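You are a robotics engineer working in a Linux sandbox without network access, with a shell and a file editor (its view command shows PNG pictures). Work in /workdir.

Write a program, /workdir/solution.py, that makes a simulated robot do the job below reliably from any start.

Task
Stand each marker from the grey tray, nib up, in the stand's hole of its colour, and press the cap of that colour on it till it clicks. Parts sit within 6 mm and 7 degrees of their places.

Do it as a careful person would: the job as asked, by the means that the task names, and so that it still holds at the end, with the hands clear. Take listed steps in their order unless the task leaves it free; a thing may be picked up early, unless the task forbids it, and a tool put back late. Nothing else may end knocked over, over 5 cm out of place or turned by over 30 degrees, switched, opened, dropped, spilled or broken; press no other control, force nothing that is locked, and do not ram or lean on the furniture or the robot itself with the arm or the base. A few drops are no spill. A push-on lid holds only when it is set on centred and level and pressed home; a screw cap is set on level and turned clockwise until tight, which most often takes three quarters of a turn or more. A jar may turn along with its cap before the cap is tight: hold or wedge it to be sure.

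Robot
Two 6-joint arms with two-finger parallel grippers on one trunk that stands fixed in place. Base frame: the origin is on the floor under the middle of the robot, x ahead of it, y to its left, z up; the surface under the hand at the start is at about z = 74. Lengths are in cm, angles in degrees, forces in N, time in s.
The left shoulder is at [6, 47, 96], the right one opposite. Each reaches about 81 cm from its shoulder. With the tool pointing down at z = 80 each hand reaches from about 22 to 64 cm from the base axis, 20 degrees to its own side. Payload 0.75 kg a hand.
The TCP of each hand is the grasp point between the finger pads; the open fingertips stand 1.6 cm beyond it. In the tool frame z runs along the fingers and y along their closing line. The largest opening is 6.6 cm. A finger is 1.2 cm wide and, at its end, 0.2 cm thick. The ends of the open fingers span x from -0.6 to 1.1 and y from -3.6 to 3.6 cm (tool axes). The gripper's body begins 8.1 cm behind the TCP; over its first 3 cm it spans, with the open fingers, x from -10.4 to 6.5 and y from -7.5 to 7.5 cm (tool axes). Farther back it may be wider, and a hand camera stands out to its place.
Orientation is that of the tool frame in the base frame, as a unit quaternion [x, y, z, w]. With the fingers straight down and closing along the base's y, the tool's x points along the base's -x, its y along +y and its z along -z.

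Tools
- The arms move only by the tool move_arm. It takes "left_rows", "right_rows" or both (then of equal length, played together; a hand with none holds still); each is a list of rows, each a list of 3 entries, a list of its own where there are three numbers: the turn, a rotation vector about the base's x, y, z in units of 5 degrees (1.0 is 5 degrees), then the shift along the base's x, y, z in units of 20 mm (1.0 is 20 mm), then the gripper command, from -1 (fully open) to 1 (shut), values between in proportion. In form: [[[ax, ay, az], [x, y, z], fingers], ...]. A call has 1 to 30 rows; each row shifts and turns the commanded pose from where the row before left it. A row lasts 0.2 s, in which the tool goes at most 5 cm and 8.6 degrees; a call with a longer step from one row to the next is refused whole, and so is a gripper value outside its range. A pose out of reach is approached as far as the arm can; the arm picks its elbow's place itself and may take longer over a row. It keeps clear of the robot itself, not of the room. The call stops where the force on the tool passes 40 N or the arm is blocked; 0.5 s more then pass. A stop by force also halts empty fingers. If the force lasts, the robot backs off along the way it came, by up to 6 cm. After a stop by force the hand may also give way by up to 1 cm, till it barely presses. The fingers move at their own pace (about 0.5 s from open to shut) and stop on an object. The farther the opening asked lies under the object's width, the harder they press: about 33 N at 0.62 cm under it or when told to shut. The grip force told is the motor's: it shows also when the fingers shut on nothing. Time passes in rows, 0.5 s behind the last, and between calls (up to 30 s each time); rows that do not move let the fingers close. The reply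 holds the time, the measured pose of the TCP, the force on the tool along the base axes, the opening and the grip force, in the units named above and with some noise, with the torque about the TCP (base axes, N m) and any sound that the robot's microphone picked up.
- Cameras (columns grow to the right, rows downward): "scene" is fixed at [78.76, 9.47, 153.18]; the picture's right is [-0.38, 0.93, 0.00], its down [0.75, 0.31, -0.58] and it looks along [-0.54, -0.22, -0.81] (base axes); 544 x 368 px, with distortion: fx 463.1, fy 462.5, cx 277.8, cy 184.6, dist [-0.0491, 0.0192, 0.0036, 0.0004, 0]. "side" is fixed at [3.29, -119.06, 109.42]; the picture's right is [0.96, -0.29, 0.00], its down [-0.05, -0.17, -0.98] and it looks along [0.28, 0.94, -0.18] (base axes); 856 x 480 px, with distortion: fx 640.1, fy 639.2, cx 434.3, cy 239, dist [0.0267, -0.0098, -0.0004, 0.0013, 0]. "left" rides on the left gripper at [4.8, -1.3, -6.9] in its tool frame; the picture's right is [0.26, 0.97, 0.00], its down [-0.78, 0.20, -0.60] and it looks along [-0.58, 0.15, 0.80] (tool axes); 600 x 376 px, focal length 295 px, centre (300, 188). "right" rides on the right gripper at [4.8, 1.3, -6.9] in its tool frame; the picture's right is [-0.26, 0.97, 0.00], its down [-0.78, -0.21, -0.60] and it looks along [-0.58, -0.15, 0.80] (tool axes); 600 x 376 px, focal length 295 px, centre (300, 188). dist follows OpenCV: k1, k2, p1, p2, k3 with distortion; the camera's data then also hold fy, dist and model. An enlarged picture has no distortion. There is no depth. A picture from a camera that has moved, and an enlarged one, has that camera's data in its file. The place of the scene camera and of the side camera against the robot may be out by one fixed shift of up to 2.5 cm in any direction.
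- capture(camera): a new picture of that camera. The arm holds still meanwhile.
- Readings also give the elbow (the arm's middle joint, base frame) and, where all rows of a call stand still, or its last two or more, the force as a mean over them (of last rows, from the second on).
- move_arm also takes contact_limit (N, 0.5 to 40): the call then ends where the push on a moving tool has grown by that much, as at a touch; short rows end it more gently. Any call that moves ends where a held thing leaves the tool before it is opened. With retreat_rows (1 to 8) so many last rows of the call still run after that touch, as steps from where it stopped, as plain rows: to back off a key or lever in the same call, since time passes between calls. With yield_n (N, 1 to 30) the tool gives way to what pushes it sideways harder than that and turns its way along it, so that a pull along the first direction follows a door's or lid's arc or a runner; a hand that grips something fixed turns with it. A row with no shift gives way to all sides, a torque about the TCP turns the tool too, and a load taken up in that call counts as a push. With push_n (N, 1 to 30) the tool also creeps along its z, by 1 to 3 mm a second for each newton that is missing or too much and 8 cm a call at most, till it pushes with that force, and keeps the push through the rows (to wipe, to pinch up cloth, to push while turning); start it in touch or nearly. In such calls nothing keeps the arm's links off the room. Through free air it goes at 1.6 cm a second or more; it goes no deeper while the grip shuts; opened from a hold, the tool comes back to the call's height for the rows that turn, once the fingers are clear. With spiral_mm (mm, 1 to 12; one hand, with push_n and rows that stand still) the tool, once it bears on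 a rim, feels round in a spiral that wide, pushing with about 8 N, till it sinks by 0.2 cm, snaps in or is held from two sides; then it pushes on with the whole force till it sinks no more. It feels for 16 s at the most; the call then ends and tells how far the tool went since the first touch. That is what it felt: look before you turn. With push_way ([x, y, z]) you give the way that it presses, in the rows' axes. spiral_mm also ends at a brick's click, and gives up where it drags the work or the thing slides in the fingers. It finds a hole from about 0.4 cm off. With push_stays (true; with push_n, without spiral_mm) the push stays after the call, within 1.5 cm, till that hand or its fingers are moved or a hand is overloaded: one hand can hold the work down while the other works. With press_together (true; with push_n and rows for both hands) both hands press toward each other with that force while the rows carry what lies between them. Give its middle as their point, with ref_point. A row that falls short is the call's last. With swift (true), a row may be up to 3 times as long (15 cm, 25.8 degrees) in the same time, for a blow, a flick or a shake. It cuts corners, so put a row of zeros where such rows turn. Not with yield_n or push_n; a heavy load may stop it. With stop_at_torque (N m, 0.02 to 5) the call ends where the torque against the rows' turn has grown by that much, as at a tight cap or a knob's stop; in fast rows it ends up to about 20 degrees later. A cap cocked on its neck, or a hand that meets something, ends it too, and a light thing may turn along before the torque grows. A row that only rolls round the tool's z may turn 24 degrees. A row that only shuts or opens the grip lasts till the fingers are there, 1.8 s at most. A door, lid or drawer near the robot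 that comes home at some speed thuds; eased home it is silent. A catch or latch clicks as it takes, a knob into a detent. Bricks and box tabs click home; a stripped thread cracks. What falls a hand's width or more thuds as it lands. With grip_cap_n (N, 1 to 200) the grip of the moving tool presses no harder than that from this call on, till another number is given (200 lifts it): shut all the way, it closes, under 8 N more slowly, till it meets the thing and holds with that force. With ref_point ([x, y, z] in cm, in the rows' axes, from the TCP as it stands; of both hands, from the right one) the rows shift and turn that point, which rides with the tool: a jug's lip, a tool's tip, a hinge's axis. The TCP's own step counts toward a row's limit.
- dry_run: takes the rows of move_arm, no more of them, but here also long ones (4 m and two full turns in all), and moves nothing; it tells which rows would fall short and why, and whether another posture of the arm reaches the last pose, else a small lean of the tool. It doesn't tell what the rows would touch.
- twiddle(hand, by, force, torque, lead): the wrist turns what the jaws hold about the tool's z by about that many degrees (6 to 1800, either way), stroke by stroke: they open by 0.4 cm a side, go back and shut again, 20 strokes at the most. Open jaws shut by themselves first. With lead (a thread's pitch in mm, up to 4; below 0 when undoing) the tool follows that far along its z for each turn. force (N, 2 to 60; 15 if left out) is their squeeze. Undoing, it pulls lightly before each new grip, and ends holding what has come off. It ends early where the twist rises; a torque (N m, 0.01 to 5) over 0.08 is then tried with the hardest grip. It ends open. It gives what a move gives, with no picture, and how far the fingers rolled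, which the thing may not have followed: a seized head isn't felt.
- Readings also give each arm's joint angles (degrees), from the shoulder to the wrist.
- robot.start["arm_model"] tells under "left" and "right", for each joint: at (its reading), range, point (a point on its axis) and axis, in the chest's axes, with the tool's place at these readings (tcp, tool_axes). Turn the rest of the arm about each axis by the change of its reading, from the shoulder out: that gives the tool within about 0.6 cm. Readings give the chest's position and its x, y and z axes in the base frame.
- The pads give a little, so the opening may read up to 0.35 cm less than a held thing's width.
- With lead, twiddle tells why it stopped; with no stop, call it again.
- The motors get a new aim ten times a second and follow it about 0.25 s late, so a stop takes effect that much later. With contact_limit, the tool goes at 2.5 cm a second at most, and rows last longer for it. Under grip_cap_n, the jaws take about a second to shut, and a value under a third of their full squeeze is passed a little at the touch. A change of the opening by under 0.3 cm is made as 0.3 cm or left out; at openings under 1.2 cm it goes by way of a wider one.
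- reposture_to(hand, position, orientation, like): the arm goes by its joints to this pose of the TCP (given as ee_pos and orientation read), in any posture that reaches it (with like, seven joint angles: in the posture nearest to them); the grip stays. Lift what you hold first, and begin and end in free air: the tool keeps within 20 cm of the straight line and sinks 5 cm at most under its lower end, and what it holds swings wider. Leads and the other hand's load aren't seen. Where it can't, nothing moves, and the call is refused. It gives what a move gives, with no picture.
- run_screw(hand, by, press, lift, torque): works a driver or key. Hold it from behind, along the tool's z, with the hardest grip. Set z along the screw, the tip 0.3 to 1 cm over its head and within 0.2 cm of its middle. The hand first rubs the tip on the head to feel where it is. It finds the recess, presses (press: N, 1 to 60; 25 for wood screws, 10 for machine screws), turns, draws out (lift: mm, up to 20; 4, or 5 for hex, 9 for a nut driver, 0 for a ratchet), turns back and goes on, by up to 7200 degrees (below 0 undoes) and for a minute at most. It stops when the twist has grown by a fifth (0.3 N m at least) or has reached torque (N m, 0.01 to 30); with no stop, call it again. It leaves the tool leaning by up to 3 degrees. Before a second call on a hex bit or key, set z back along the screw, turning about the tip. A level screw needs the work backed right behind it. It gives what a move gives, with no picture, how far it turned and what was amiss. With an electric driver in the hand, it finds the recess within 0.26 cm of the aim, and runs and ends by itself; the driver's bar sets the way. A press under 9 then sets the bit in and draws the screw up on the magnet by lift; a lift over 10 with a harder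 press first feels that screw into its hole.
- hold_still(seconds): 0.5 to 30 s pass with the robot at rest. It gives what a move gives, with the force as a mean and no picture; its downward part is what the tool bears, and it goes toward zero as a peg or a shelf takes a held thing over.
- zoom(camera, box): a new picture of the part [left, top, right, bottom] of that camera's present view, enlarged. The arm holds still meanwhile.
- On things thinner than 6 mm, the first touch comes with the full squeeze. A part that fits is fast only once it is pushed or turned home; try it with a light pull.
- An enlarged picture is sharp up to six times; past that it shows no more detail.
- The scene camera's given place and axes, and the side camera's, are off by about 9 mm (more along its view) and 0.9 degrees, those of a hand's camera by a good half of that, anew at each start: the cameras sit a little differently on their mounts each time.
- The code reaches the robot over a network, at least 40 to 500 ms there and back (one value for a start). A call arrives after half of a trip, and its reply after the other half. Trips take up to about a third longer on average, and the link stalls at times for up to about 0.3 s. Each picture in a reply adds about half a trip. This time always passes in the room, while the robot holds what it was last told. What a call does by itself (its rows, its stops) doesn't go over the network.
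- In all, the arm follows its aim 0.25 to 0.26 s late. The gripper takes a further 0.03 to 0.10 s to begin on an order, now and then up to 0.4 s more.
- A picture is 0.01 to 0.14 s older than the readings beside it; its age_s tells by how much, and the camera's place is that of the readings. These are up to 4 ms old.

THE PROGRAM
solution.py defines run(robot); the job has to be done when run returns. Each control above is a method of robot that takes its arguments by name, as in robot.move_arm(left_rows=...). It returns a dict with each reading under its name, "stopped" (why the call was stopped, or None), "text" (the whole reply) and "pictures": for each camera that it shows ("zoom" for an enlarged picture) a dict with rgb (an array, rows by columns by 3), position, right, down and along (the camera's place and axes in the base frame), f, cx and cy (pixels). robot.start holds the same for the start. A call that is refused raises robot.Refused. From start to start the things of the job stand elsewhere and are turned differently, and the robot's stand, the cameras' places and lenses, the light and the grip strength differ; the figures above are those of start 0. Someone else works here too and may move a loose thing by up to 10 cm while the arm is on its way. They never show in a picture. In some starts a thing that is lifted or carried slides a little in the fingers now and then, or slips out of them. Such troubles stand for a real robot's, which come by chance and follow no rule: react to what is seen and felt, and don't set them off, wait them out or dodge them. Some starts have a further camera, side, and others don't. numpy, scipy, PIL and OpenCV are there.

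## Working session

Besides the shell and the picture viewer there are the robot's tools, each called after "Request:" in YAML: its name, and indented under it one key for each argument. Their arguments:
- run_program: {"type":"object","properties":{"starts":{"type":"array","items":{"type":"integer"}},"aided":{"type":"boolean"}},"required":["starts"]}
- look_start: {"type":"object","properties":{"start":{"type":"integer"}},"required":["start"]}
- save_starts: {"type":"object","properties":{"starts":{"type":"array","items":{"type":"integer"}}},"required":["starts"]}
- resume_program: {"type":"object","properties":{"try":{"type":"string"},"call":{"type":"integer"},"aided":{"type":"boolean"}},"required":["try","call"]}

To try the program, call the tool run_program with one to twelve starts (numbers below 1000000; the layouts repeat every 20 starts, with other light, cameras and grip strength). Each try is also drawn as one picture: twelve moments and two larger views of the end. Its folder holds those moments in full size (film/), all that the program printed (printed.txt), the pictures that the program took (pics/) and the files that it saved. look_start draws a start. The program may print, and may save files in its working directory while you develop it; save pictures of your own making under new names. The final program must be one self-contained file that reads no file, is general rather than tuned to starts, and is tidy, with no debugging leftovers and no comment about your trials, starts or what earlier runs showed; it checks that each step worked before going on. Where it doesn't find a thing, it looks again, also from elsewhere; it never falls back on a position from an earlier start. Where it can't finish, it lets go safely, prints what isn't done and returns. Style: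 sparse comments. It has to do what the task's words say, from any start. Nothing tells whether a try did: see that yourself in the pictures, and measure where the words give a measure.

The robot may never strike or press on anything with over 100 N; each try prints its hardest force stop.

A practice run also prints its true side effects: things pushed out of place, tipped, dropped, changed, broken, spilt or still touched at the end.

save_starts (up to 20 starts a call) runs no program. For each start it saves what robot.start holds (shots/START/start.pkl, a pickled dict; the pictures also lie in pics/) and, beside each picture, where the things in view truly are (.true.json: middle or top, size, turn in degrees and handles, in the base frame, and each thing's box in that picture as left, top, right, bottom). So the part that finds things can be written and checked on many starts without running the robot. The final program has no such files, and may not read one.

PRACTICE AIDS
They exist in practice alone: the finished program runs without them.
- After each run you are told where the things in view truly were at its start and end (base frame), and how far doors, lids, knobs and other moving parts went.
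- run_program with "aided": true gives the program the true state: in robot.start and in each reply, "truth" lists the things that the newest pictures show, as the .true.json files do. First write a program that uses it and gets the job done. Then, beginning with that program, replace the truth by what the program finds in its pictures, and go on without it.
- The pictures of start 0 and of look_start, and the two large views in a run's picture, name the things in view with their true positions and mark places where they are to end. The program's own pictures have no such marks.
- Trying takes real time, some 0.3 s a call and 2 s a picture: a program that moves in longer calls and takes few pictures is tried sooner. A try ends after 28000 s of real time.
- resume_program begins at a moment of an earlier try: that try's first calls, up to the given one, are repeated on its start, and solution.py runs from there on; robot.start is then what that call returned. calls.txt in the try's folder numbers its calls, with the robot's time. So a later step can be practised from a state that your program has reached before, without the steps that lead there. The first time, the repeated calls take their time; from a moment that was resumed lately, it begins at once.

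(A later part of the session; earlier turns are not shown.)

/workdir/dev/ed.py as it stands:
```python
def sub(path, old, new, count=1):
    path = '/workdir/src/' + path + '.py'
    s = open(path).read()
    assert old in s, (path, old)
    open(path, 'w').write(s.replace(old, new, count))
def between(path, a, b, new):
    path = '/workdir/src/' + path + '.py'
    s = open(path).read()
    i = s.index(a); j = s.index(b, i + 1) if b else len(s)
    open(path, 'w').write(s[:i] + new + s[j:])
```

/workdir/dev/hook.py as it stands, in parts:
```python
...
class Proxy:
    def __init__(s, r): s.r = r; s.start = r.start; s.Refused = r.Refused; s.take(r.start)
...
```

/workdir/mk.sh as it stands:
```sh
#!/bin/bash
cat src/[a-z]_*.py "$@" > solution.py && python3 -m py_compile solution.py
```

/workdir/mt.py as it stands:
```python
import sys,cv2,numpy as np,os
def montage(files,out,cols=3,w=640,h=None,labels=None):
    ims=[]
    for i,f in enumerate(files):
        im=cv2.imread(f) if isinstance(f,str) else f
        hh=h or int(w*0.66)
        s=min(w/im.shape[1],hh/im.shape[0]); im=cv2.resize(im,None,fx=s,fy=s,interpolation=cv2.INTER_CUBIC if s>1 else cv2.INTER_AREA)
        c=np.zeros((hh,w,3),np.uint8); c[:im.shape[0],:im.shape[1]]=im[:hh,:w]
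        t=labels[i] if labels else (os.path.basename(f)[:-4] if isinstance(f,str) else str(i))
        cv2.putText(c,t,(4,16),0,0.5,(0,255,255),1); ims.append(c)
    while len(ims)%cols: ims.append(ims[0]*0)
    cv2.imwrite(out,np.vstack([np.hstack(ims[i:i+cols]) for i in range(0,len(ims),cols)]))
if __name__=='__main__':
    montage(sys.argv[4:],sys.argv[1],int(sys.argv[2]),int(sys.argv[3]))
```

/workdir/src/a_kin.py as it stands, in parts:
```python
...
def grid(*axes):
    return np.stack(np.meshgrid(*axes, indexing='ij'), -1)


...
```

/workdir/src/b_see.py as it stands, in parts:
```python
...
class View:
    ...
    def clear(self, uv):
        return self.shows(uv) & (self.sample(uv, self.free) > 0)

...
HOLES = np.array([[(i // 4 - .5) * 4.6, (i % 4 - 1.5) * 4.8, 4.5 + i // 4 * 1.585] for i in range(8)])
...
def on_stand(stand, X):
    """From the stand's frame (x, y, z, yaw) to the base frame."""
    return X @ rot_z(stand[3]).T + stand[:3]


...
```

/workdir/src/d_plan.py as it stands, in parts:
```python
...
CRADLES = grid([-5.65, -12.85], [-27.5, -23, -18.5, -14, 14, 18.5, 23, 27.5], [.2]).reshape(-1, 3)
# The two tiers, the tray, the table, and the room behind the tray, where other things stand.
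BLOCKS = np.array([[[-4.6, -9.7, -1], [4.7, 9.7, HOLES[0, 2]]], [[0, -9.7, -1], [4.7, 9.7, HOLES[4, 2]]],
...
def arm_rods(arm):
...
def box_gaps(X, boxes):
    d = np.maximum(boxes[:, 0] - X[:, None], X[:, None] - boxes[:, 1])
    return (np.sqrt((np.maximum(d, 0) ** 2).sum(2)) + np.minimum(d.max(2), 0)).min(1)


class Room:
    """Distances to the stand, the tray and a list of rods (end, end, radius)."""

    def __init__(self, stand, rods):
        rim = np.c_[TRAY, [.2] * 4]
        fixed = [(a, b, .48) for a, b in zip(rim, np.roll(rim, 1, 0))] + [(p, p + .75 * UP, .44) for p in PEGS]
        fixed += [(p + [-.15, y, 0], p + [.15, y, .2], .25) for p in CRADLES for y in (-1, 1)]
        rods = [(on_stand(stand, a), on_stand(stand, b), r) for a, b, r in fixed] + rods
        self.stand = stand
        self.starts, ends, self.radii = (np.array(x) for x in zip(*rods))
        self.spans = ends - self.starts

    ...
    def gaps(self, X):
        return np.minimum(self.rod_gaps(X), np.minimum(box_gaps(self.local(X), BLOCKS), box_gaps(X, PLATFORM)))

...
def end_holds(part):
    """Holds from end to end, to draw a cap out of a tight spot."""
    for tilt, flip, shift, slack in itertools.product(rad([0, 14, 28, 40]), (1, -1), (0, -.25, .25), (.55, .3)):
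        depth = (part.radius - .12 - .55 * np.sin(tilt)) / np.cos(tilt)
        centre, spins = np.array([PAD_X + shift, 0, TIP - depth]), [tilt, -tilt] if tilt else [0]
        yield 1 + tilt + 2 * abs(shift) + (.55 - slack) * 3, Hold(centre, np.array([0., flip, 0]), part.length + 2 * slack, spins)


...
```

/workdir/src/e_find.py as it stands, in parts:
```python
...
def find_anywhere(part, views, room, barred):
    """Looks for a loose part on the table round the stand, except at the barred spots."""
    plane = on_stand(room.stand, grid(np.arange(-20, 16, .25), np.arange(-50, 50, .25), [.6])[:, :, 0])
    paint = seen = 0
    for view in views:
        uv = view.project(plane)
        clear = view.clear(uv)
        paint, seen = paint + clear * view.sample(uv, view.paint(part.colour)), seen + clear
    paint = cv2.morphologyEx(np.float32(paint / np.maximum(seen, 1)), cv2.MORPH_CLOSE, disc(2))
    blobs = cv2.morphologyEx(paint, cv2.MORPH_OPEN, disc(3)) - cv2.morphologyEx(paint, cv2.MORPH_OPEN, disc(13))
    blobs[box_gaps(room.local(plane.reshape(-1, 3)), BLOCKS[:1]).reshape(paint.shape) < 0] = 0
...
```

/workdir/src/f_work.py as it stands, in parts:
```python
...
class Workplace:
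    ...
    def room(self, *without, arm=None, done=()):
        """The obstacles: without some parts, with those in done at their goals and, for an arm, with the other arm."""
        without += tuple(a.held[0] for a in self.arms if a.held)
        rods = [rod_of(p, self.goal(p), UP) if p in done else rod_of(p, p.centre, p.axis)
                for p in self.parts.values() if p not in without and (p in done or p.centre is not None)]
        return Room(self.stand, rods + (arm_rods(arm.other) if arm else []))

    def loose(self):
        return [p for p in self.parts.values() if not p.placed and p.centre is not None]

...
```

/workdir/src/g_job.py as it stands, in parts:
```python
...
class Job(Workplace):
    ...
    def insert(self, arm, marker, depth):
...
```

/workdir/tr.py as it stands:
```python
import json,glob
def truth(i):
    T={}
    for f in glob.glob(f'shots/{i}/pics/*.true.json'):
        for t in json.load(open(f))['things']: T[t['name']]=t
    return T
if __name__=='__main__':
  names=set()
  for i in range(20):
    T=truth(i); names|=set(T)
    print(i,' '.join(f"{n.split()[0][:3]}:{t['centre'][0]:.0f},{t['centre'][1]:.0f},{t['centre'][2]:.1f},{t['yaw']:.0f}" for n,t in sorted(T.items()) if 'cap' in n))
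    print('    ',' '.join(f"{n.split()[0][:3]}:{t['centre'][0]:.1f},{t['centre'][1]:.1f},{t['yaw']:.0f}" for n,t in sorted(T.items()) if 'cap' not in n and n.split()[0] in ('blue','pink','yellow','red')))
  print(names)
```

View /workdir/view/a.png

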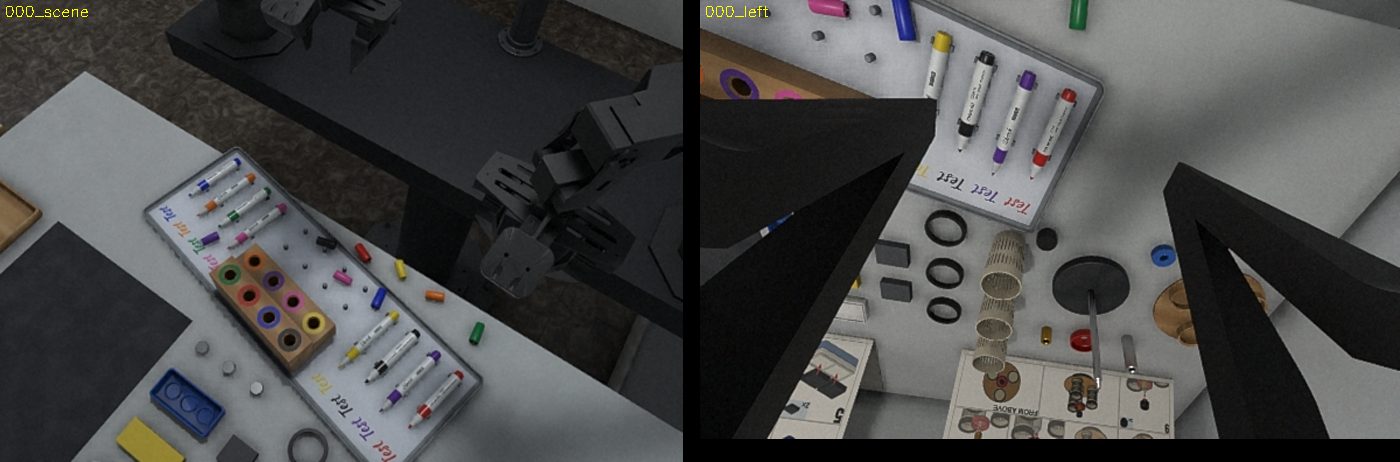

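```bash
cd /workdir && python3 - <<'EOF'
import sys; sys.path.insert(0,'/workdir/dev')
from ed import *
between('d_plan', '# The two tiers', 'SPOTS', '''# Boxes: the stand's two tiers and the tray; then, square to the robot, the table and the things at its back.
BLOCKS = np.array([[[-4.6, -9.7, -1], [4.7, 9.7, HOLES[0, 2]]], [[0, -9.7, -1], [4.7, 9.7, HOLES[4, 2]]],
                   [[-16, -31, -9], [6, 31, -.4]]])
TABLE = np.array([[[-19.7, -99, -9], [99, 99, -.8]], [[12.5, -99, -9], [99, 99, 11]], [[19, -99, -9], [99, 99, 24]]])
PLATFORM = np.array([[[-40, -99, 0], [17, 99, 83.5]]])
''')
sub('d_plan', '''    def __init__(self, stand, rods):
''', '''    def __init__(self, stand, rods, free_to=0):
''')
sub('d_plan', '''        self.stand = stand
''', '''        self.stand, self.boxes = stand, np.vstack([TABLE + stand[:3], PLATFORM])
        self.boxes[1:3, 0, 0] += max(0, free_to - self.boxes[1, 0, 0])
''')
sub('d_plan', "box_gaps(X, PLATFORM)", "box_gaps(X, self.boxes)")
sub('d_plan', '"""Distances to the stand, the tray and a list of rods (end, end, radius)."""', '"""Distances to the furniture and to a list of rods (end, end, radius). Up to x = free_to the table is known to be clear."""')
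sub('d_plan', "(1, -1), (0, -.25, .25), (.55, .3)):", "(1, -1), (0, -.25, .25, -.45, .45), (.55, .3)):")
sub('d_plan', "yield 1 + tilt + 2 * abs(shift) +", "yield 1 + tilt + 7 * shift ** 2 +")
sub('f_work', "        return Room(self.stand, rods + (arm_rods(arm.other) if arm else []))", "        free_to = max([p.centre[0] + 3 for p in self.loose()], default=0)\n        return Room(self.stand, rods + (arm_rods(arm.other) if arm else []), free_to)")
sub('e_find', "plane = on_stand(room.stand, grid(np.arange(-20, 16, .25), np.arange(-50, 50, .25), [.6])[:, :, 0])", "plane = room.stand[:3] + grid(np.arange(-23, 17, .25), np.arange(-50, 50, .25), [.6])[:, :, 0]")
EOF
python3 dev/sim.py 10 2 & python3 dev/sim.py 3 16; wait; ./mk.sh dev/hook.py
```

```text
3 [49.5 -7.6] 19s red r0.2/10 blu l0.1/20 gre l0.4/20 bla r1.4/10!0.19 pur r0.1/10 pin l0.1/20 ora l0.1/20 yelM l1.3/10 yel l0.1/20
10 [49.5  2.6] 26s red r3.9/20!-0.04 blu r0.4/20 gre l1.0/20 bla r0.1/20 pin l0.4/10 ->(0,19,0) pur l1.8/-10!0.15 pin l0.1/10 ora l0.1/20 yel r1.7/30!0.16
16 [44.6 -1.5] 35s red r0.1/end ->(2,-24,90) red r0.1/10 blu r0.1/20 gre r0.8/10f bla l0.9/end!0.24 ->(0,19,-150) bla l0.1/20 pur r0.0/45 pin r0.1/end ->(0,-17,150) pin r0.2/20 ora r1.4/end ->(0,-26,180) ora r0.1/10 yel r0.8/10
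2 [54.6 -6.5] 43s red r0.4/20 blu r0.3/end ->(0,-26,-150) blu r0.4/20 gre r0.8/end ->(0,-26,-150) gre r0.4/20 bla r0.2/10f pur r0.2/0 pin r0.8/end ->(0,-17,150) pin r0.2/20 ora l1.0/end!0.23 ->(-11,5,180) ora r0.3/20 yel r0.4/end ->(0,-26,180) yel r0.4/20
```

Request:
run_program:
  starts: [2,3,7,8,9,10]
  aided: true

```text
start 2: the program ran to its end; ended at 1628 s after 731 calls; force stops 0; side effects: none; picture: runs/010_start2/film.png
truly, at the start (base frame, cm): yellow sketch marker middle [47.2, 7.5, 75.1], turned -90.0 degrees; pink sketch marker middle [47.2, -20.5, 75.1], turned -90.0 degrees; purple sketch marker middle [47.2, 16.5, 75.1], turned -90.0 degrees; orange sketch marker middle [47.2, -29.5, 75.1], turned -90.0 degrees; black whiteboard marker middle [46.5, 12.0, 75.2], turned -90.0 degrees; blue whiteboard marker middle [46.5, -34.0, 75.2], turned -90.0 degrees; red whiteboard marker middle [46.5, 21.0, 75.2], turned -90.0 degrees; green whiteboard marker middle [46.5, -25.0, 75.2], turned -90.0 degrees; black cap middle [36.8, -14.0, 74.8], turned -129.0 degrees; blue cap middle [42.5, -10.0, 75.2], turned 40.0 degrees; red cap middle [41.3, -17.5, 75.2], turned 91.0 degrees; green cap middle [37.4, -30.9, 74.8], turned -99.0 degrees; yellow cap middle [45.6, -15.5, 75.1], turned 160.0 degrees; pink cap middle [46.1, -5.8, 75.1], turned 50.0 degrees; purple cap middle [55.8, -21.5, 75.1], turned -17.0 degrees; orange cap middle [37.6, 2.9, 74.7], turned -101.0 degrees
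truly, at the end (base frame, cm): yellow sketch marker middle [52.3, 0.6, 81.5], turned -117.0 degrees; pink sketch marker middle [52.3, -4.1, 81.5], turned -71.0 degrees; purple sketch marker middle [52.3, -9.0, 81.5], turned -119.0 degrees; orange sketch marker middle [52.4, -13.9, 81.5], turned -88.0 degrees; black whiteboard marker middle [56.8, 0.6, 82.4], turned -145.0 degrees; blue whiteboard marker middle [57.0, -4.1, 82.4], turned -73.0 degrees; red whiteboard marker middle [56.9, -8.9, 82.4], turned -126.0 degrees; green whiteboard marker middle [56.9, -13.9, 82.4], turned -74.0 degrees; black cap middle [56.8, 0.6, 87.4], turned -153.0 degrees; blue cap middle [57.0, -4.1, 87.4], turned -161.0 degrees; red cap middle [56.9, -8.9, 87.4], turned -167.0 degrees; green cap middle [56.9, -13.9, 87.4], turned -162.0 degrees; yellow cap middle [52.3, 0.6, 87.4], turned -25.0 degrees; pink cap middle [52.3, -4.1, 87.4], turned -157.0 degrees; purple cap middle [52.3, -9.0, 87.4], turned 145.0 degrees; orange cap middle [52.5, -13.9, 87.4], turned 148.0 degrees
[303] the fingers missed the black marker
[636] the fingers missed the yellow marker
[683] the yellow cap is not where it was
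[731] All markers stand in their holes with their caps on.

start 3: the program ran to its end; ended at 1554 s after 640 calls; force stops 0; side effects: none; picture: runs/010_start3/film.png
truly, at the start (base frame, cm): yellow sketch marker middle [45.2, 7.7, 75.1], turned -102.0 degrees; pink sketch marker middle [39.4, -19.7, 75.1], turned -102.0 degrees; purple sketch marker middle [47.1, 16.5, 75.1], turned -102.0 degrees; orange sketch marker middle [37.5, -28.5, 75.1], turned -102.0 degrees; black whiteboard marker middle [45.4, 12.2, 75.2], turned -102.0 degrees; blue whiteboard marker middle [35.8, -32.8, 75.2], turned -102.0 degrees; red whiteboard marker middle [47.3, 21.0, 75.2], turned -102.0 degrees; green whiteboard marker middle [37.7, -24.0, 75.2], turned -102.0 degrees; black cap middle [35.0, -7.8, 75.2], turned -75.0 degrees; blue cap middle [38.4, 5.3, 75.2], turned -170.0 degrees; red cap middle [32.8, -1.6, 74.8], turned 157.0 degrees; green cap middle [34.3, 21.3, 74.8], turned -173.0 degrees; yellow cap middle [31.8, 5.4, 74.7], turned 42.0 degrees; pink cap middle [38.8, -1.6, 75.1], turned 89.0 degrees; purple cap middle [45.8, -24.8, 75.1], turned -30.0 degrees; orange cap middle [32.6, 12.5, 74.7], turned -71.0 degrees
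truly, at the end (base frame, cm): yellow sketch marker middle [48.8, -0.1, 81.5], turned -113.0 degrees; pink sketch marker middle [47.8, -4.7, 81.5], turned -81.0 degrees; purple sketch marker middle [46.9, -9.3, 81.5], turned -132.0 degrees; orange sketch marker middle [45.7, -14.0, 81.5], turned -86.0 degrees; black whiteboard marker middle [53.3, -0.9, 82.4], turned -153.0 degrees; blue whiteboard marker middle [52.3, -5.8, 82.4], turned -84.0 degrees; red whiteboard marker middle [51.2, -10.4, 82.4], turned -124.0 degrees; green whiteboard marker middle [50.4, -15.0, 82.4], turned -86.0 degrees; black cap middle [53.3, -0.9, 87.4], turned -169.0 degrees; blue cap middle [52.3, -5.8, 87.4], turned 155.0 degrees; red cap middle [51.2, -10.4, 87.4], turned -145.0 degrees; green cap middle [50.4, -15.0, 87.4], turned -151.0 degrees; yellow cap middle [48.8, -0.1, 87.4], turned 162.0 degrees; pink cap middle [47.8, -4.7, 87.4], turned 165.0 degrees; purple cap middle [46.9, -9.3, 87.4], turned -164.0 degrees; orange cap middle [45.7, -14.0, 87.4], turned 147.0 degrees
[245] a pose is out of reach
[370] the purple marker is not where it was
[418] the purple cap is not where it was
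[640] All markers stand in their holes with their caps on.

start 7: the program ran to its end; ended at 1594 s after 627 calls; force stops 0; side effects: none; picture: runs/010_start7/film.png
truly, at the start (base frame, cm): yellow sketch marker middle [42.2, 22.5, 75.1], turned -90.0 degrees; pink sketch marker middle [42.2, -5.5, 75.1], turned -90.0 degrees; purple sketch marker middle [42.2, 31.5, 75.1], turned -90.0 degrees; orange sketch marker middle [42.2, -14.5, 75.1], turned -90.0 degrees; black whiteboard marker middle [41.5, 27.0, 75.2], turned -90.0 degrees; blue whiteboard marker middle [41.5, -19.0, 75.2], turned -90.0 degrees; red whiteboard marker middle [41.5, 36.0, 75.2], turned -90.0 degrees; green whiteboard marker middle [41.5, -10.0, 75.2], turned -90.0 degrees; black cap middle [31.9, -15.8, 74.8], turned 72.0 degrees; blue cap middle [39.9, 17.1, 75.2], turned -154.0 degrees; red cap middle [32.2, -20.0, 74.8], turned 81.0 degrees; green cap middle [49.8, 26.2, 75.2], turned -86.0 degrees; yellow cap middle [32.6, -10.1, 74.7], turned 83.0 degrees; pink cap middle [38.7, 3.0, 75.1], turned 85.0 degrees; purple cap middle [40.9, 9.8, 75.1], turned 155.0 degrees; orange cap middle [49.9, 37.8, 75.1], turned -27.0 degrees
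truly, at the end (base frame, cm): yellow sketch marker middle [47.4, 15.4, 81.5], turned -81.0 degrees; pink sketch marker middle [47.5, 10.7, 81.5], turned -54.0 degrees; purple sketch marker middle [47.4, 5.8, 81.5], turned -107.0 degrees; orange sketch marker middle [47.4, 1.1, 81.5], turned -75.0 degrees; black whiteboard marker middle [52.1, 15.3, 82.4], turned -92.0 degrees; blue whiteboard marker middle [52.0, 10.6, 82.4], turned -64.0 degrees; red whiteboard marker middle [52.1, 5.8, 82.4], turned -106.0 degrees; green whiteboard marker middle [52.2, 0.9, 82.4], turned -23.0 degrees; black cap middle [52.1, 15.3, 87.4], turned 157.0 degrees; blue cap middle [52.0, 10.6, 87.4], turned 169.0 degrees; red cap middle [52.1, 5.8, 87.4], turned -152.0 degrees; green cap middle [52.2, 0.9, 87.4], turned 168.0 degrees; yellow cap middle [47.4, 15.4, 87.4], turned -145.0 degrees; pink cap middle [47.5, 10.7, 87.4], turned -180.0 degrees; purple cap middle [47.4, 5.8, 87.4], turned 100.0 degrees; orange cap middle [47.4, 1.1, 87.4], turned 136.0 degrees
[627] All markers stand in their holes with their caps on.

start 8: the program ran to its end; ended at 1352 s after 541 calls; force stops 0; side effects: none; picture: runs/010_start8/film.png
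truly, at the start (base frame, cm): yellow sketch marker middle [42.2, 7.5, 75.1], turned -90.0 degrees; pink sketch marker middle [42.2, -20.5, 75.1], turned -90.0 degrees; purple sketch marker middle [42.2, 16.5, 75.1], turned -90.0 degrees; orange sketch marker middle [42.2, -29.5, 75.1], turned -90.0 degrees; black whiteboard marker middle [41.5, 12.0, 75.2], turned -90.0 degrees; blue whiteboard marker middle [41.5, -34.0, 75.2], turned -90.0 degrees; red whiteboard marker middle [41.5, 21.0, 75.2], turned -90.0 degrees; green whiteboard marker middle [41.5, -25.0, 75.2], turned -90.0 degrees; black cap middle [36.4, -7.7, 75.2], turned -5.0 degrees; blue cap middle [51.2, 9.6, 75.2], turned 15.0 degrees; red cap middle [37.0, 4.1, 75.2], turned 26.0 degrees; green cap middle [40.2, -7.5, 75.2], turned -12.0 degrees; yellow cap middle [32.1, -7.0, 74.7], turned 93.0 degrees; pink cap middle [51.4, -21.9, 75.1], turned -163.0 degrees; purple cap middle [32.0, -15.2, 74.7], turned 115.0 degrees; orange cap middle [32.3, 15.7, 74.7], turned -106.0 degrees
truly, at the end (base frame, cm): yellow sketch marker middle [47.5, 0.8, 81.5], turned -133.0 degrees; pink sketch marker middle [47.5, -4.0, 81.5], turned -72.0 degrees; purple sketch marker middle [47.5, -8.8, 81.5], turned -127.0 degrees; orange sketch marker middle [47.5, -13.7, 81.5], turned -108.0 degrees; black whiteboard marker middle [52.3, 0.8, 82.4], turned -115.0 degrees; blue whiteboard marker middle [52.3, -4.1, 82.4], turned -75.0 degrees; red whiteboard marker middle [52.3, -8.8, 82.4], turned -123.0 degrees; green whiteboard marker middle [52.2, -13.6, 82.4], turned -88.0 degrees; black cap middle [52.3, 0.8, 87.4], turned -163.0 degrees; blue cap middle [52.3, -4.1, 87.4], turned 154.0 degrees;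 red cap middle [52.3, -8.8, 87.4], turned 116.0 degrees; green cap middle [52.2, -13.6, 87.4], turned -175.0 degrees; yellow cap middle [47.5, 0.7, 87.4], turned 169.0 degrees; pink cap middle [47.5, -3.9, 87.4], turned -179.0 degrees; purple cap middle [47.5, -8.9, 87.4], turned -161.0 degrees; orange cap middle [47.5, -13.7, 87.4], turned 156.0 degrees
[541] All markers stand in their holes with their caps on.

start 9: the program ran to its end; ended at 1596 s after 725 calls; force stops 0; side effects: none; picture: runs/010_start9/film.png
truly, at the start (base frame, cm): yellow sketch marker middle [37.2, 12.5, 75.1], turned -90.0 degrees; pink sketch marker middle [37.2, -15.5, 75.1], turned -90.0 degrees; purple sketch marker middle [37.2, 21.5, 75.1], turned -90.0 degrees; orange sketch marker middle [37.2, -24.5, 75.1], turned -90.0 degrees; black whiteboard marker middle [36.5, 17.0, 75.2], turned -90.0 degrees; blue whiteboard marker middle [36.5, -29.0, 75.2], turned -90.0 degrees; red whiteboard marker middle [36.5, 26.0, 75.2], turned -90.0 degrees; green whiteboard marker middle [36.5, -20.0, 75.2], turned -90.0 degrees; black cap middle [36.0, -4.0, 76.1], turned 90.0 degrees; blue cap middle [27.5, 1.3, 74.8], turned 88.0 degrees; red cap middle [31.1, -10.7, 75.2], turned 19.0 degrees; green cap middle [35.0, 4.1, 75.2], turned 95.0 degrees; yellow cap middle [46.1, 13.4, 75.1], turned -134.0 degrees; pink cap middle [45.9, 16.7, 75.1], turned -111.0 degrees; purple cap middle [37.2, -12.1, 75.1], turned 54.0 degrees; orange cap middle [30.3, 7.5, 75.1], turned -120.0 degrees
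truly, at the end (base frame, cm): yellow sketch marker middle [42.4, 5.8, 81.5], turned -105.0 degrees; pink sketch marker middle [42.3, 0.8, 81.5], turned -74.0 degrees; purple sketch marker middle [42.3, -3.9, 81.5], turned -107.0 degrees; orange sketch marker middle [42.3, -8.8, 81.5], turned -77.0 degrees; black whiteboard marker middle [46.9, 5.7, 82.4], turned -107.0 degrees; blue whiteboard marker middle [47.1, 0.8, 82.4], turned -78.0 degrees; red whiteboard marker middle [46.9, -3.9, 82.4], turned -118.0 degrees; green whiteboard marker middle [46.9, -8.7, 82.4], turned -71.0 degrees; black cap middle [46.9, 5.7, 87.4], turned 92.0 degrees; blue cap middle [47.1, 0.8, 87.4], turned 168.0 degrees; red cap middle [46.9, -3.9, 87.4], turned -174.0 degrees; green cap middle [46.9, -8.7, 87.4], turned -157.0 degrees; yellow cap middle [42.4, 5.8, 87.4], turned 166.0 degrees; pink cap middle [42.3, 0.8, 87.4], turned 165.0 degrees; purple cap middle [42.3, -3.9, 87.4], turned -163.0 degrees; orange cap middle [42.3, -8.8, 87.4], turned 165.0 degrees
[212] the green cap is not where it was
[245] no steady view of the green cap
[297] the green cap does not click
[386] the black cap is not where it was
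[407] the black cap is not where it was
[454] the purple marker is not where it was
[725] All markers stand in their holes with their caps on.

start 10: the program ran to its end; ended at 1710 s after 678 calls; force stops 0; side effects: none; picture: runs/010_start10/film.png
truly, at the start (base frame, cm): yellow sketch marker middle [39.3, 14.7, 75.2], turned -78.0 degrees; pink sketch marker middle [45.2, -12.6, 75.2], turned -78.0 degrees; purple sketch marker middle [37.5, 23.5, 75.2], turned -78.0 degrees; orange sketch marker middle [47.1, -21.4, 75.2], turned -78.0 degrees; black whiteboard marker middle [37.7, 19.0, 75.3], turned -78.0 degrees; blue whiteboard marker middle [47.3, -26.0, 75.3], turned -78.0 degrees; red whiteboard marker middle [35.8, 27.8, 75.2], turned -78.0 degrees; green whiteboard marker middle [45.4, -17.2, 75.3], turned -78.0 degrees; black cap middle [32.9, -20.0, 74.8], turned 71.0 degrees; blue cap middle [39.2, -0.5, 75.2], turned -63.0 degrees; red cap middle [36.3, -6.6, 75.2], turned -98.0 degrees; green cap middle [51.5, 35.3, 74.8], turned 173.0 degrees; yellow cap middle [40.7, -26.8, 75.2], turned 122.0 degrees; pink cap middle [35.7, 8.9, 75.1], turned -56.0 degrees; purple cap middle [33.0, 10.8, 75.1], turned -126.0 degrees; orange cap middle [39.9, 35.6, 74.7], turned 53.0 degrees
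truly, at the end (base frame, cm): yellow sketch marker middle [45.9, 9.2, 81.6], turned -102.0 degrees; pink sketch marker middle [46.9, 4.4, 81.6], turned -56.0 degrees; purple sketch marker middle [47.9, -0.1, 81.6], turned -106.0 degrees; orange sketch marker middle [48.9, -4.9, 81.7], turned -10.0 degrees; black whiteboard marker middle [50.5, 10.3, 82.5], turned -107.0 degrees; blue whiteboard marker middle [47.5, -25.9, 75.3], turned -78.0 degrees; red whiteboard marker middle [52.5, 0.8, 82.6], turned -105.0 degrees; green whiteboard marker middle [53.4, -3.8, 82.6], turned -26.0 degrees; black cap middle [50.5, 10.3, 87.6], turned -152.0 degrees; blue cap middle [39.3, -0.6, 75.3], turned -129.0 degrees; red cap middle [52.5, 0.8, 87.6], turned -171.0 degrees; green cap middle [53.4, -3.8, 87.6], turned 99.0 degrees; yellow cap middle [45.9, 9.2, 87.5], turned -171.0 degrees; pink cap middle [46.9, 4.5, 87.5], turned 176.0 degrees; purple cap middle [47.9, -0.2, 87.5], turned -87.0 degrees; orange cap middle [48.9, -4.9, 87.5], turned 170.0 degrees
[99] the fingers missed the red cap
[149] the blue marker is not where it was
[171] the blue marker is not where it was
[193] the blue marker is not where it was
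[215] the blue marker is not where it was
[237] the blue marker is not where it was
[341] the black cap is not where it was
[430] stopped in row 7 (left hand): the held thing left the tool; the commanded pose is now the measured one
[453] the purple cap is not where it was
[678] Not done: blue marker, blue cap
```

```bash
cd /workdir && cat > dev/tb.sh <<'EOF'
#!/bin/bash
# usage: tb.sh run [lines before]
for d in runs/$1*; do echo "== $d"; grep -v "survey [a-z]* [mc]\|< bring\|   F \[\|^\[[0-9]* [0-9]*s\] ! " $d/log.txt | grep -B${2:-2} "PRINT" | grep -v "^--\|All markers\|standing [a-z]* cap\|let_go" | cut -c1-${3:-175}; done
EOF
chmod +x dev/tb.sh; dev/tb.sh 010 2
```

```text
== runs/010_start10
[89 255s] near red cap q 0.67 c [36.48 -6.11 75.49] yaw -73 tilt 90.1 | err [0.18 0.49 0.29] tyaw -98.0 ttilt 91 
[89 255s] > take red cap right cost 1.9 gap 0.14 open 2.68 c [-0.45  0.    0.73] tilt 20 q [ 47.  42.  89.  26.  42. 102.]
[99 278s] PRINT the fingers missed the red cap
[149 401s] near blue marker NONE [47.5, -25.9, 75.3]
[149 401s] PRINT the blue marker is not where it was
[149 401s] > survey 
[171 463s] near blue marker NONE [47.5, -25.9, 75.3]
[171 463s] PRINT the blue marker is not where it was
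[171 463s] > survey 
[193 525s] near blue marker NONE [47.5, -25.9, 75.3]
[193 525s] PRINT the blue marker is not where it was
[193 525s] > survey 
[215 585s] near blue marker NONE [47.5, -25.9, 75.3]
[215 585s] PRINT the blue marker is not where it was
[215 585s] > survey 
[237 647s] near blue marker NONE [47.5, -25.9, 75.3]
[237 647s] PRINT the blue marker is not where it was
[335 887s] standing black marker q 0.82 c [50.26 10.8  82.57] yaw 160 tilt 0.2 | err [-0.24  0.6   0.07] tyaw -107.0 ttilt 0 off [0.03 0.04 0.01]
[341 910s] near black cap NONE [32.9, -20.0, 74.8]
[341 910s] PRINT the black cap is not where it was
[429 1123s] < take 1.31
[430 1126s] move_arm left stopped in row 7 (left hand): the held thing left the tool; the commanded pose is now the measured one  F [-4.2  3.3  0.1] w 0.0
[430 1126s] PRINT stopped in row 7 (left hand): the held thing left the tool; the commanded pose is now the measured one
[431 1127s] > survey 
[453 1181s] near purple cap NONE [32.7, 11.0, 75.1]
[453 1181s] PRINT the purple cap is not where it was
[678 1710s] PRINT Not done: blue marker, blue cap
== runs/010_start2
[294 657s] > take black marker left cost 0.9 gap 0.52 open 2.68 c [1.12 0.   1.09] tilt 10 q [-38.  61.  48.  -6.  79. -36.]
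[301 669s] settle 3 [ 0.26 -0.21  0.43] 0.97
[303 672s] PRINT the fingers missed the black marker
[621 1392s] > take yellow marker left cost 0.9 gap 0.49 open 2.54 c [0.4  0.   0.95] tilt 0 q [-43.  61.  46.  -0.  72. -43.]
[630 1406s] settle 7 [ 0.05  0.09 -0.06] 0.13
[636 1415s] PRINT the fingers missed the yellow marker
[677 1499s] standing yellow marker q 0.68 c [52.84  0.51 81.53] yaw 34 tilt 0.2 | err [ 0.54 -0.09  0.03] tyaw -117.0 ttilt 0 off [-0.04 -0.08 -0.01]
[683 1519s] near yellow cap NONE [45.9, -20.5, 75.1]
[683 1519s] PRINT the yellow cap is not where it was
== runs/010_start3
[237 596s] standing green marker q 0.66 c [ 50.48 -15.93  82.57] yaw -54 tilt 0.1 | err [ 0.18 -0.73  0.17] tyaw -86.0 ttilt 0 off [-0.05 -0.09  0.  ]
[245 611s] settle 7 [-0.04  0.07 -0.01] 1.26
[245 611s] PRINT a pose is out of reach
[370 913s] near purple marker q 0.42 c [45.18 16.39 75.28] yaw 169 tilt 90.2 | err [-1.92 -0.11  0.18] tyaw -102.0 ttilt 90 
[370 913s] PRINT the purple marker is not where it was
[412 1015s] standing purple marker q 0.75 c [ 47.05 -10.19  81.69] yaw 12 tilt 0.6 | err [ 0.15 -0.79  0.19] tyaw -128.0 ttilt 0 off [-0.02 -0.02 -0.03]
[418 1039s] near purple cap NONE [45.8, -24.8, 75.1]
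[418 1039s] PRINT the purple cap is not where it was
== runs/010_start7
== runs/010_start8
== runs/010_start9
[206 472s] standing green marker q 0.76 c [47.27 -9.04 82.65] yaw -58 tilt 0.2 | err [ 0.27 -0.34  0.25] tyaw -75.0 ttilt 0 off [-0.02  0.01  0.02]
[212 494s] near green cap NONE [35.0, 4.1, 75.2]
[212 494s] PRINT the green cap is not where it was
[242 573s] near green cap q 0.78 c [35.32  3.78 75.39] yaw 94 tilt 89.7 | err [ 0.32 -0.32  0.19] tyaw 95.0 ttilt 91 
[245 586s] near green cap q 0.63 c [35.41  3.84 75.45] yaw -87 tilt 89.8 | err [ 0.41 -0.26  0.25] tyaw 95.0 ttilt 91 
[245 586s] PRINT no steady view of the green cap
[290 668s] standing green marker q 0.49 c [47.25 -9.11 82.64] yaw -162 tilt 0.9 | err [ 0.35 -0.31  0.24] tyaw -73.0 ttilt 0 off [-0.04 -0.06  0.01]
[295 676s] settle 4 [-0.02  0.02  0.01] 0.47
[297 680s] PRINT the green cap does not click
[381 855s] standing black marker q 0.81 c [47.31  5.31 82.65] yaw 110 tilt 0.5 | err [ 0.31 -0.49  0.25] tyaw -106.0 ttilt 0 off [-0.04 -0.04  0.02]
[386 876s] near black cap NONE [36.0, -4.0, 76.1]
[386 876s] PRINT the black cap is not where it was
[386 876s] > survey 
[407 918s] near black cap q 0.46 c [ 24.36 -37.76  75.02] yaw 89 tilt 90.0 | err [-11.64 -33.76  -1.08] tyaw 90.0 ttilt 0 
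[407 918s] PRINT the black cap is not where it was
[454 1012s] near purple marker q 0.30 c [35.25 21.61 75.33] yaw -173 tilt 90.2 | err [-1.95  0.11  0.23] tyaw -90.0 ttilt 90 
[454 1012s] PRINT the purple marker is not where it was
```

```bash
cd /workdir/runs && python3 ../mt.py ../view/a.png 3 520 010_start10/o0149_near_blue_marker.jpg 010_start10/o0341_near_black_cap.jpg 010_start10/o0453_near_purple_cap.jpg 010_start2/o0683_near_yellow_cap.jpg 010_start3/o0418_near_purple_cap.jpg 010_start9/o0212_near_green_cap.jpg 010_start9/o0386_near_black_cap.jpg 010_start10/o0089_near_red_cap.jpg 010_start9/o0245_near_green_cap.jpg; grep -h "survey blue marker\|survey black cap\|survey purple cap\|survey red cap" 010_start10/log.txt | cut -c1-150 | sed -n '1,4p;25,32p'; grep -h "survey yellow cap" 010_start2/log.txt | cut -c1-150; grep -h "survey purple" 010_start3/log.txt | cut -c1-150;  grep -h "survey green cap\|survey black cap\|survey purple m" 010_start9/log.txt | cut -c1-150
```

```text
[62 185s] survey red cap q 0.83 c [36.48 -6.19 75.31] yaw -73 tilt 91.8 | err [0.18 0.41 0.11] tyaw -98.0 ttilt 91 
[62 185s] survey blue marker q 0.67 c [ 47.76 -25.44  75.46] yaw 13 tilt 90.0 | err [0.46 0.56 0.16] tyaw -78.0 ttilt 90 
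[62 185s] survey black cap q 0.65 c [ 29.69 -19.26  75.86] yaw -164 tilt 177.3 | err [-3.21  0.74  1.06] tyaw 71.0 ttilt 91 
[62 185s] survey purple cap q 0.68 c [33.01 11.16 75.19] yaw -103 tilt 87.7 | err [0.01 0.36 0.09] tyaw -126.0 ttilt 91 
[359 950s] survey black cap q 0.59 c [ 33.46 -19.44  74.91] yaw -111 tilt 89.3 | err [0.56 0.56 0.11] tyaw 71.0 ttilt 91 
[359 950s] survey purple cap q 0.78 c [33.1  11.32 75.25] yaw 79 tilt 90.5 | err [0.   0.42 0.15] tyaw -126.0 ttilt 91 
[449 1166s] survey blue marker q 0.80 c [ 47.95 -25.3   75.42] yaw 13 tilt 90.1 | err [0.45 0.6  0.12] tyaw -78.0 ttilt 90 
[449 1166s] survey purple cap q 0.75 c [32.6  11.58 76.11] yaw 159 tilt 1.7 | err [-0.1   0.58  1.01] tyaw -174.0 ttilt 91 
[470 1217s] survey blue marker q 0.66 c [ 47.96 -25.33  75.47] yaw 13 tilt 90.2 | err [0.46 0.57 0.17] tyaw -78.0 ttilt 90 
[470 1217s] survey purple cap q 0.77 c [32.72 11.28 75.2 ] yaw -84 tilt 87.4 | err [0.02 0.28 0.1 ] tyaw -174.0 ttilt 91 
[62 174s] survey yellow cap q 0.76 c [ 45.99 -15.67  75.11] yaw 162 tilt 88.8 | err [ 0.39 -0.17  0.01] tyaw 160.0 ttilt 91 
[320 703s] survey yellow cap q 0.74 c [ 46.07 -15.56  75.11] yaw 164 tilt 90.4 | err [ 0.47 -0.06  0.01] tyaw 137.0 ttilt 91 
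[653 1449s] survey yellow cap q 0.78 c [ 45.94 -15.77  75.09] yaw 162 tilt 88.2 | err [ 0.34 -0.27 -0.01] tyaw 82.0 ttilt 91 
[701 1558s] survey yellow cap q 0.87 c [ 46.31 -20.72  75.08] yaw -122 tilt 90.6 | err [ 0.41 -0.22 -0.02] tyaw 148.0 ttilt 91 
[64 194s] survey purple marker q 0.60 c [47.58 15.83 75.23] yaw -12 tilt 90.7 | err [ 0.48 -0.67  0.13] tyaw -102.0 ttilt 90 
[64 194s] survey purple cap q 0.80 c [42.03 17.17 76.12] yaw 94 tilt 5.7 | err [-3.77 41.97  1.02] tyaw -30.0 ttilt 91 
[273 681s] survey purple marker q 0.65 c [45.23 16.32 75.22] yaw 168 tilt 90.2 | err [-1.87 -0.18  0.12] tyaw -102.0 ttilt 90 
[273 681s] survey purple cap q 0.59 c [ 45.22 -25.11  76.1 ] yaw 101 tilt 2.0 | err [-0.58 -0.31  1.  ] tyaw -28.0 ttilt 91 
[388 958s] survey purple marker q 0.60 c [47.56 15.84 75.23] yaw -13 tilt 90.4 | err [ 0.46 -0.66  0.13] tyaw -102.0 ttilt 90 
[388 958s] survey purple cap q 0.72 c [42.04 17.15 76.11] yaw 68 tilt 2.9 | err [-3.76 41.95  1.01] tyaw -29.0 ttilt 91 
[436 1081s] survey purple cap q 0.70 c [ 45.91 -25.53  75.26] yaw 151 tilt 89.4 | err [ 0.11 -0.73  0.16] tyaw -29.0 ttilt 91 
[62 168s] survey green cap q 0.60 c [ 39.17 -19.88  76.32] yaw 158 tilt 2.2 | err [  4.17 -23.98   1.12] tyaw 95.0 ttilt 91 
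[62 168s] survey black cap q 0.78 c [36.48 -4.23 76.29] yaw -174 tilt 1.7 | err [ 0.48 -0.23  0.19] tyaw 90.0 ttilt 0 
[62 168s] survey purple marker q 0.50 c [37.75 21.21 75.34] yaw -0 tilt 90.3 | err [ 0.55 -0.29  0.24] tyaw -90.0 ttilt 90 
[230 529s] survey green cap q 0.60 c [35.48  3.87 75.35] yaw -87 tilt 89.5 | err [ 0.48 -0.23  0.15] tyaw 95.0 ttilt 91 
[230 529s] survey black cap q 0.64 c [ 24.28 -37.99  75.02] yaw -89 tilt 90.0 | err [-11.72 -33.99  -1.08] tyaw 90.0 ttilt 0 
[230 529s] survey purple marker q 0.52 c [35.43 21.22 75.34] yaw 180 tilt 90.9 | err [-1.77 -0.28  0.24] tyaw -90.0 ttilt 90 
[262 617s] survey green cap q 0.55 c [35.48  3.75 75.33] yaw -88 tilt 89.1 | err [ 0.48 -0.35  0.13] tyaw 95.0 ttilt 91 
[262 617s] survey black cap q 0.69 c [36.42 -4.3  76.29] yaw 174 tilt 1.6 | err [ 0.42 -0.3   0.19] tyaw 90.0 ttilt 0 
[262 617s] survey purple marker q 0.49 c [37.74 21.22 75.27] yaw -0 tilt 89.8 | err [ 0.54 -0.28  0.17] tyaw -90.0 ttilt 90 
[327 744s] survey green cap q 0.73 c [ 44.94 -21.14  75.37] yaw 151 tilt 89.8 | err [ 0.24 -0.24  0.17] tyaw -113.0 ttilt 91 
[327 744s] survey black cap q 0.62 c [39.52 16.84 76.28] yaw -150 tilt 3.1 | err [ 3.52 20.84  0.18] tyaw 90.0 ttilt 0 
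[327 744s] survey purple marker q 0.48 c [37.73 21.23 75.35] yaw -0 tilt 90.2 | err [ 0.53 -0.27  0.25] tyaw -90.0 ttilt 90 
[404 910s] survey black cap q 0.71 c [ 24.3  -38.81  75.02] yaw 89 tilt 90.1 | err [-11.7  -34.81  -1.08] tyaw 90.0 ttilt 0 
[404 910s] survey purple marker q 0.47 c [35.42 21.2  75.34] yaw 180 tilt 90.8 | err [-1.78 -0.3   0.24] tyaw -90.0 ttilt 90 
[425 953s] survey black cap q 0.77 c [36.45 -4.29 76.29] yaw 170 tilt 1.5 | err [ 0.45 -0.29  0.19] tyaw 90.0 ttilt 0 
[425 953s] survey purple marker q 0.49 c [35.42 21.22 75.29] yaw 179 tilt 91.3 | err [-1.78 -0.28  0.19] tyaw -90.0 ttilt 90 
[472 1047s] survey purple marker q 0.48 c [37.76 21.2  75.35] yaw 0 tilt 90.5 | err [ 0.56 -0.3   0.25] tyaw -90.0 ttilt 90 
```

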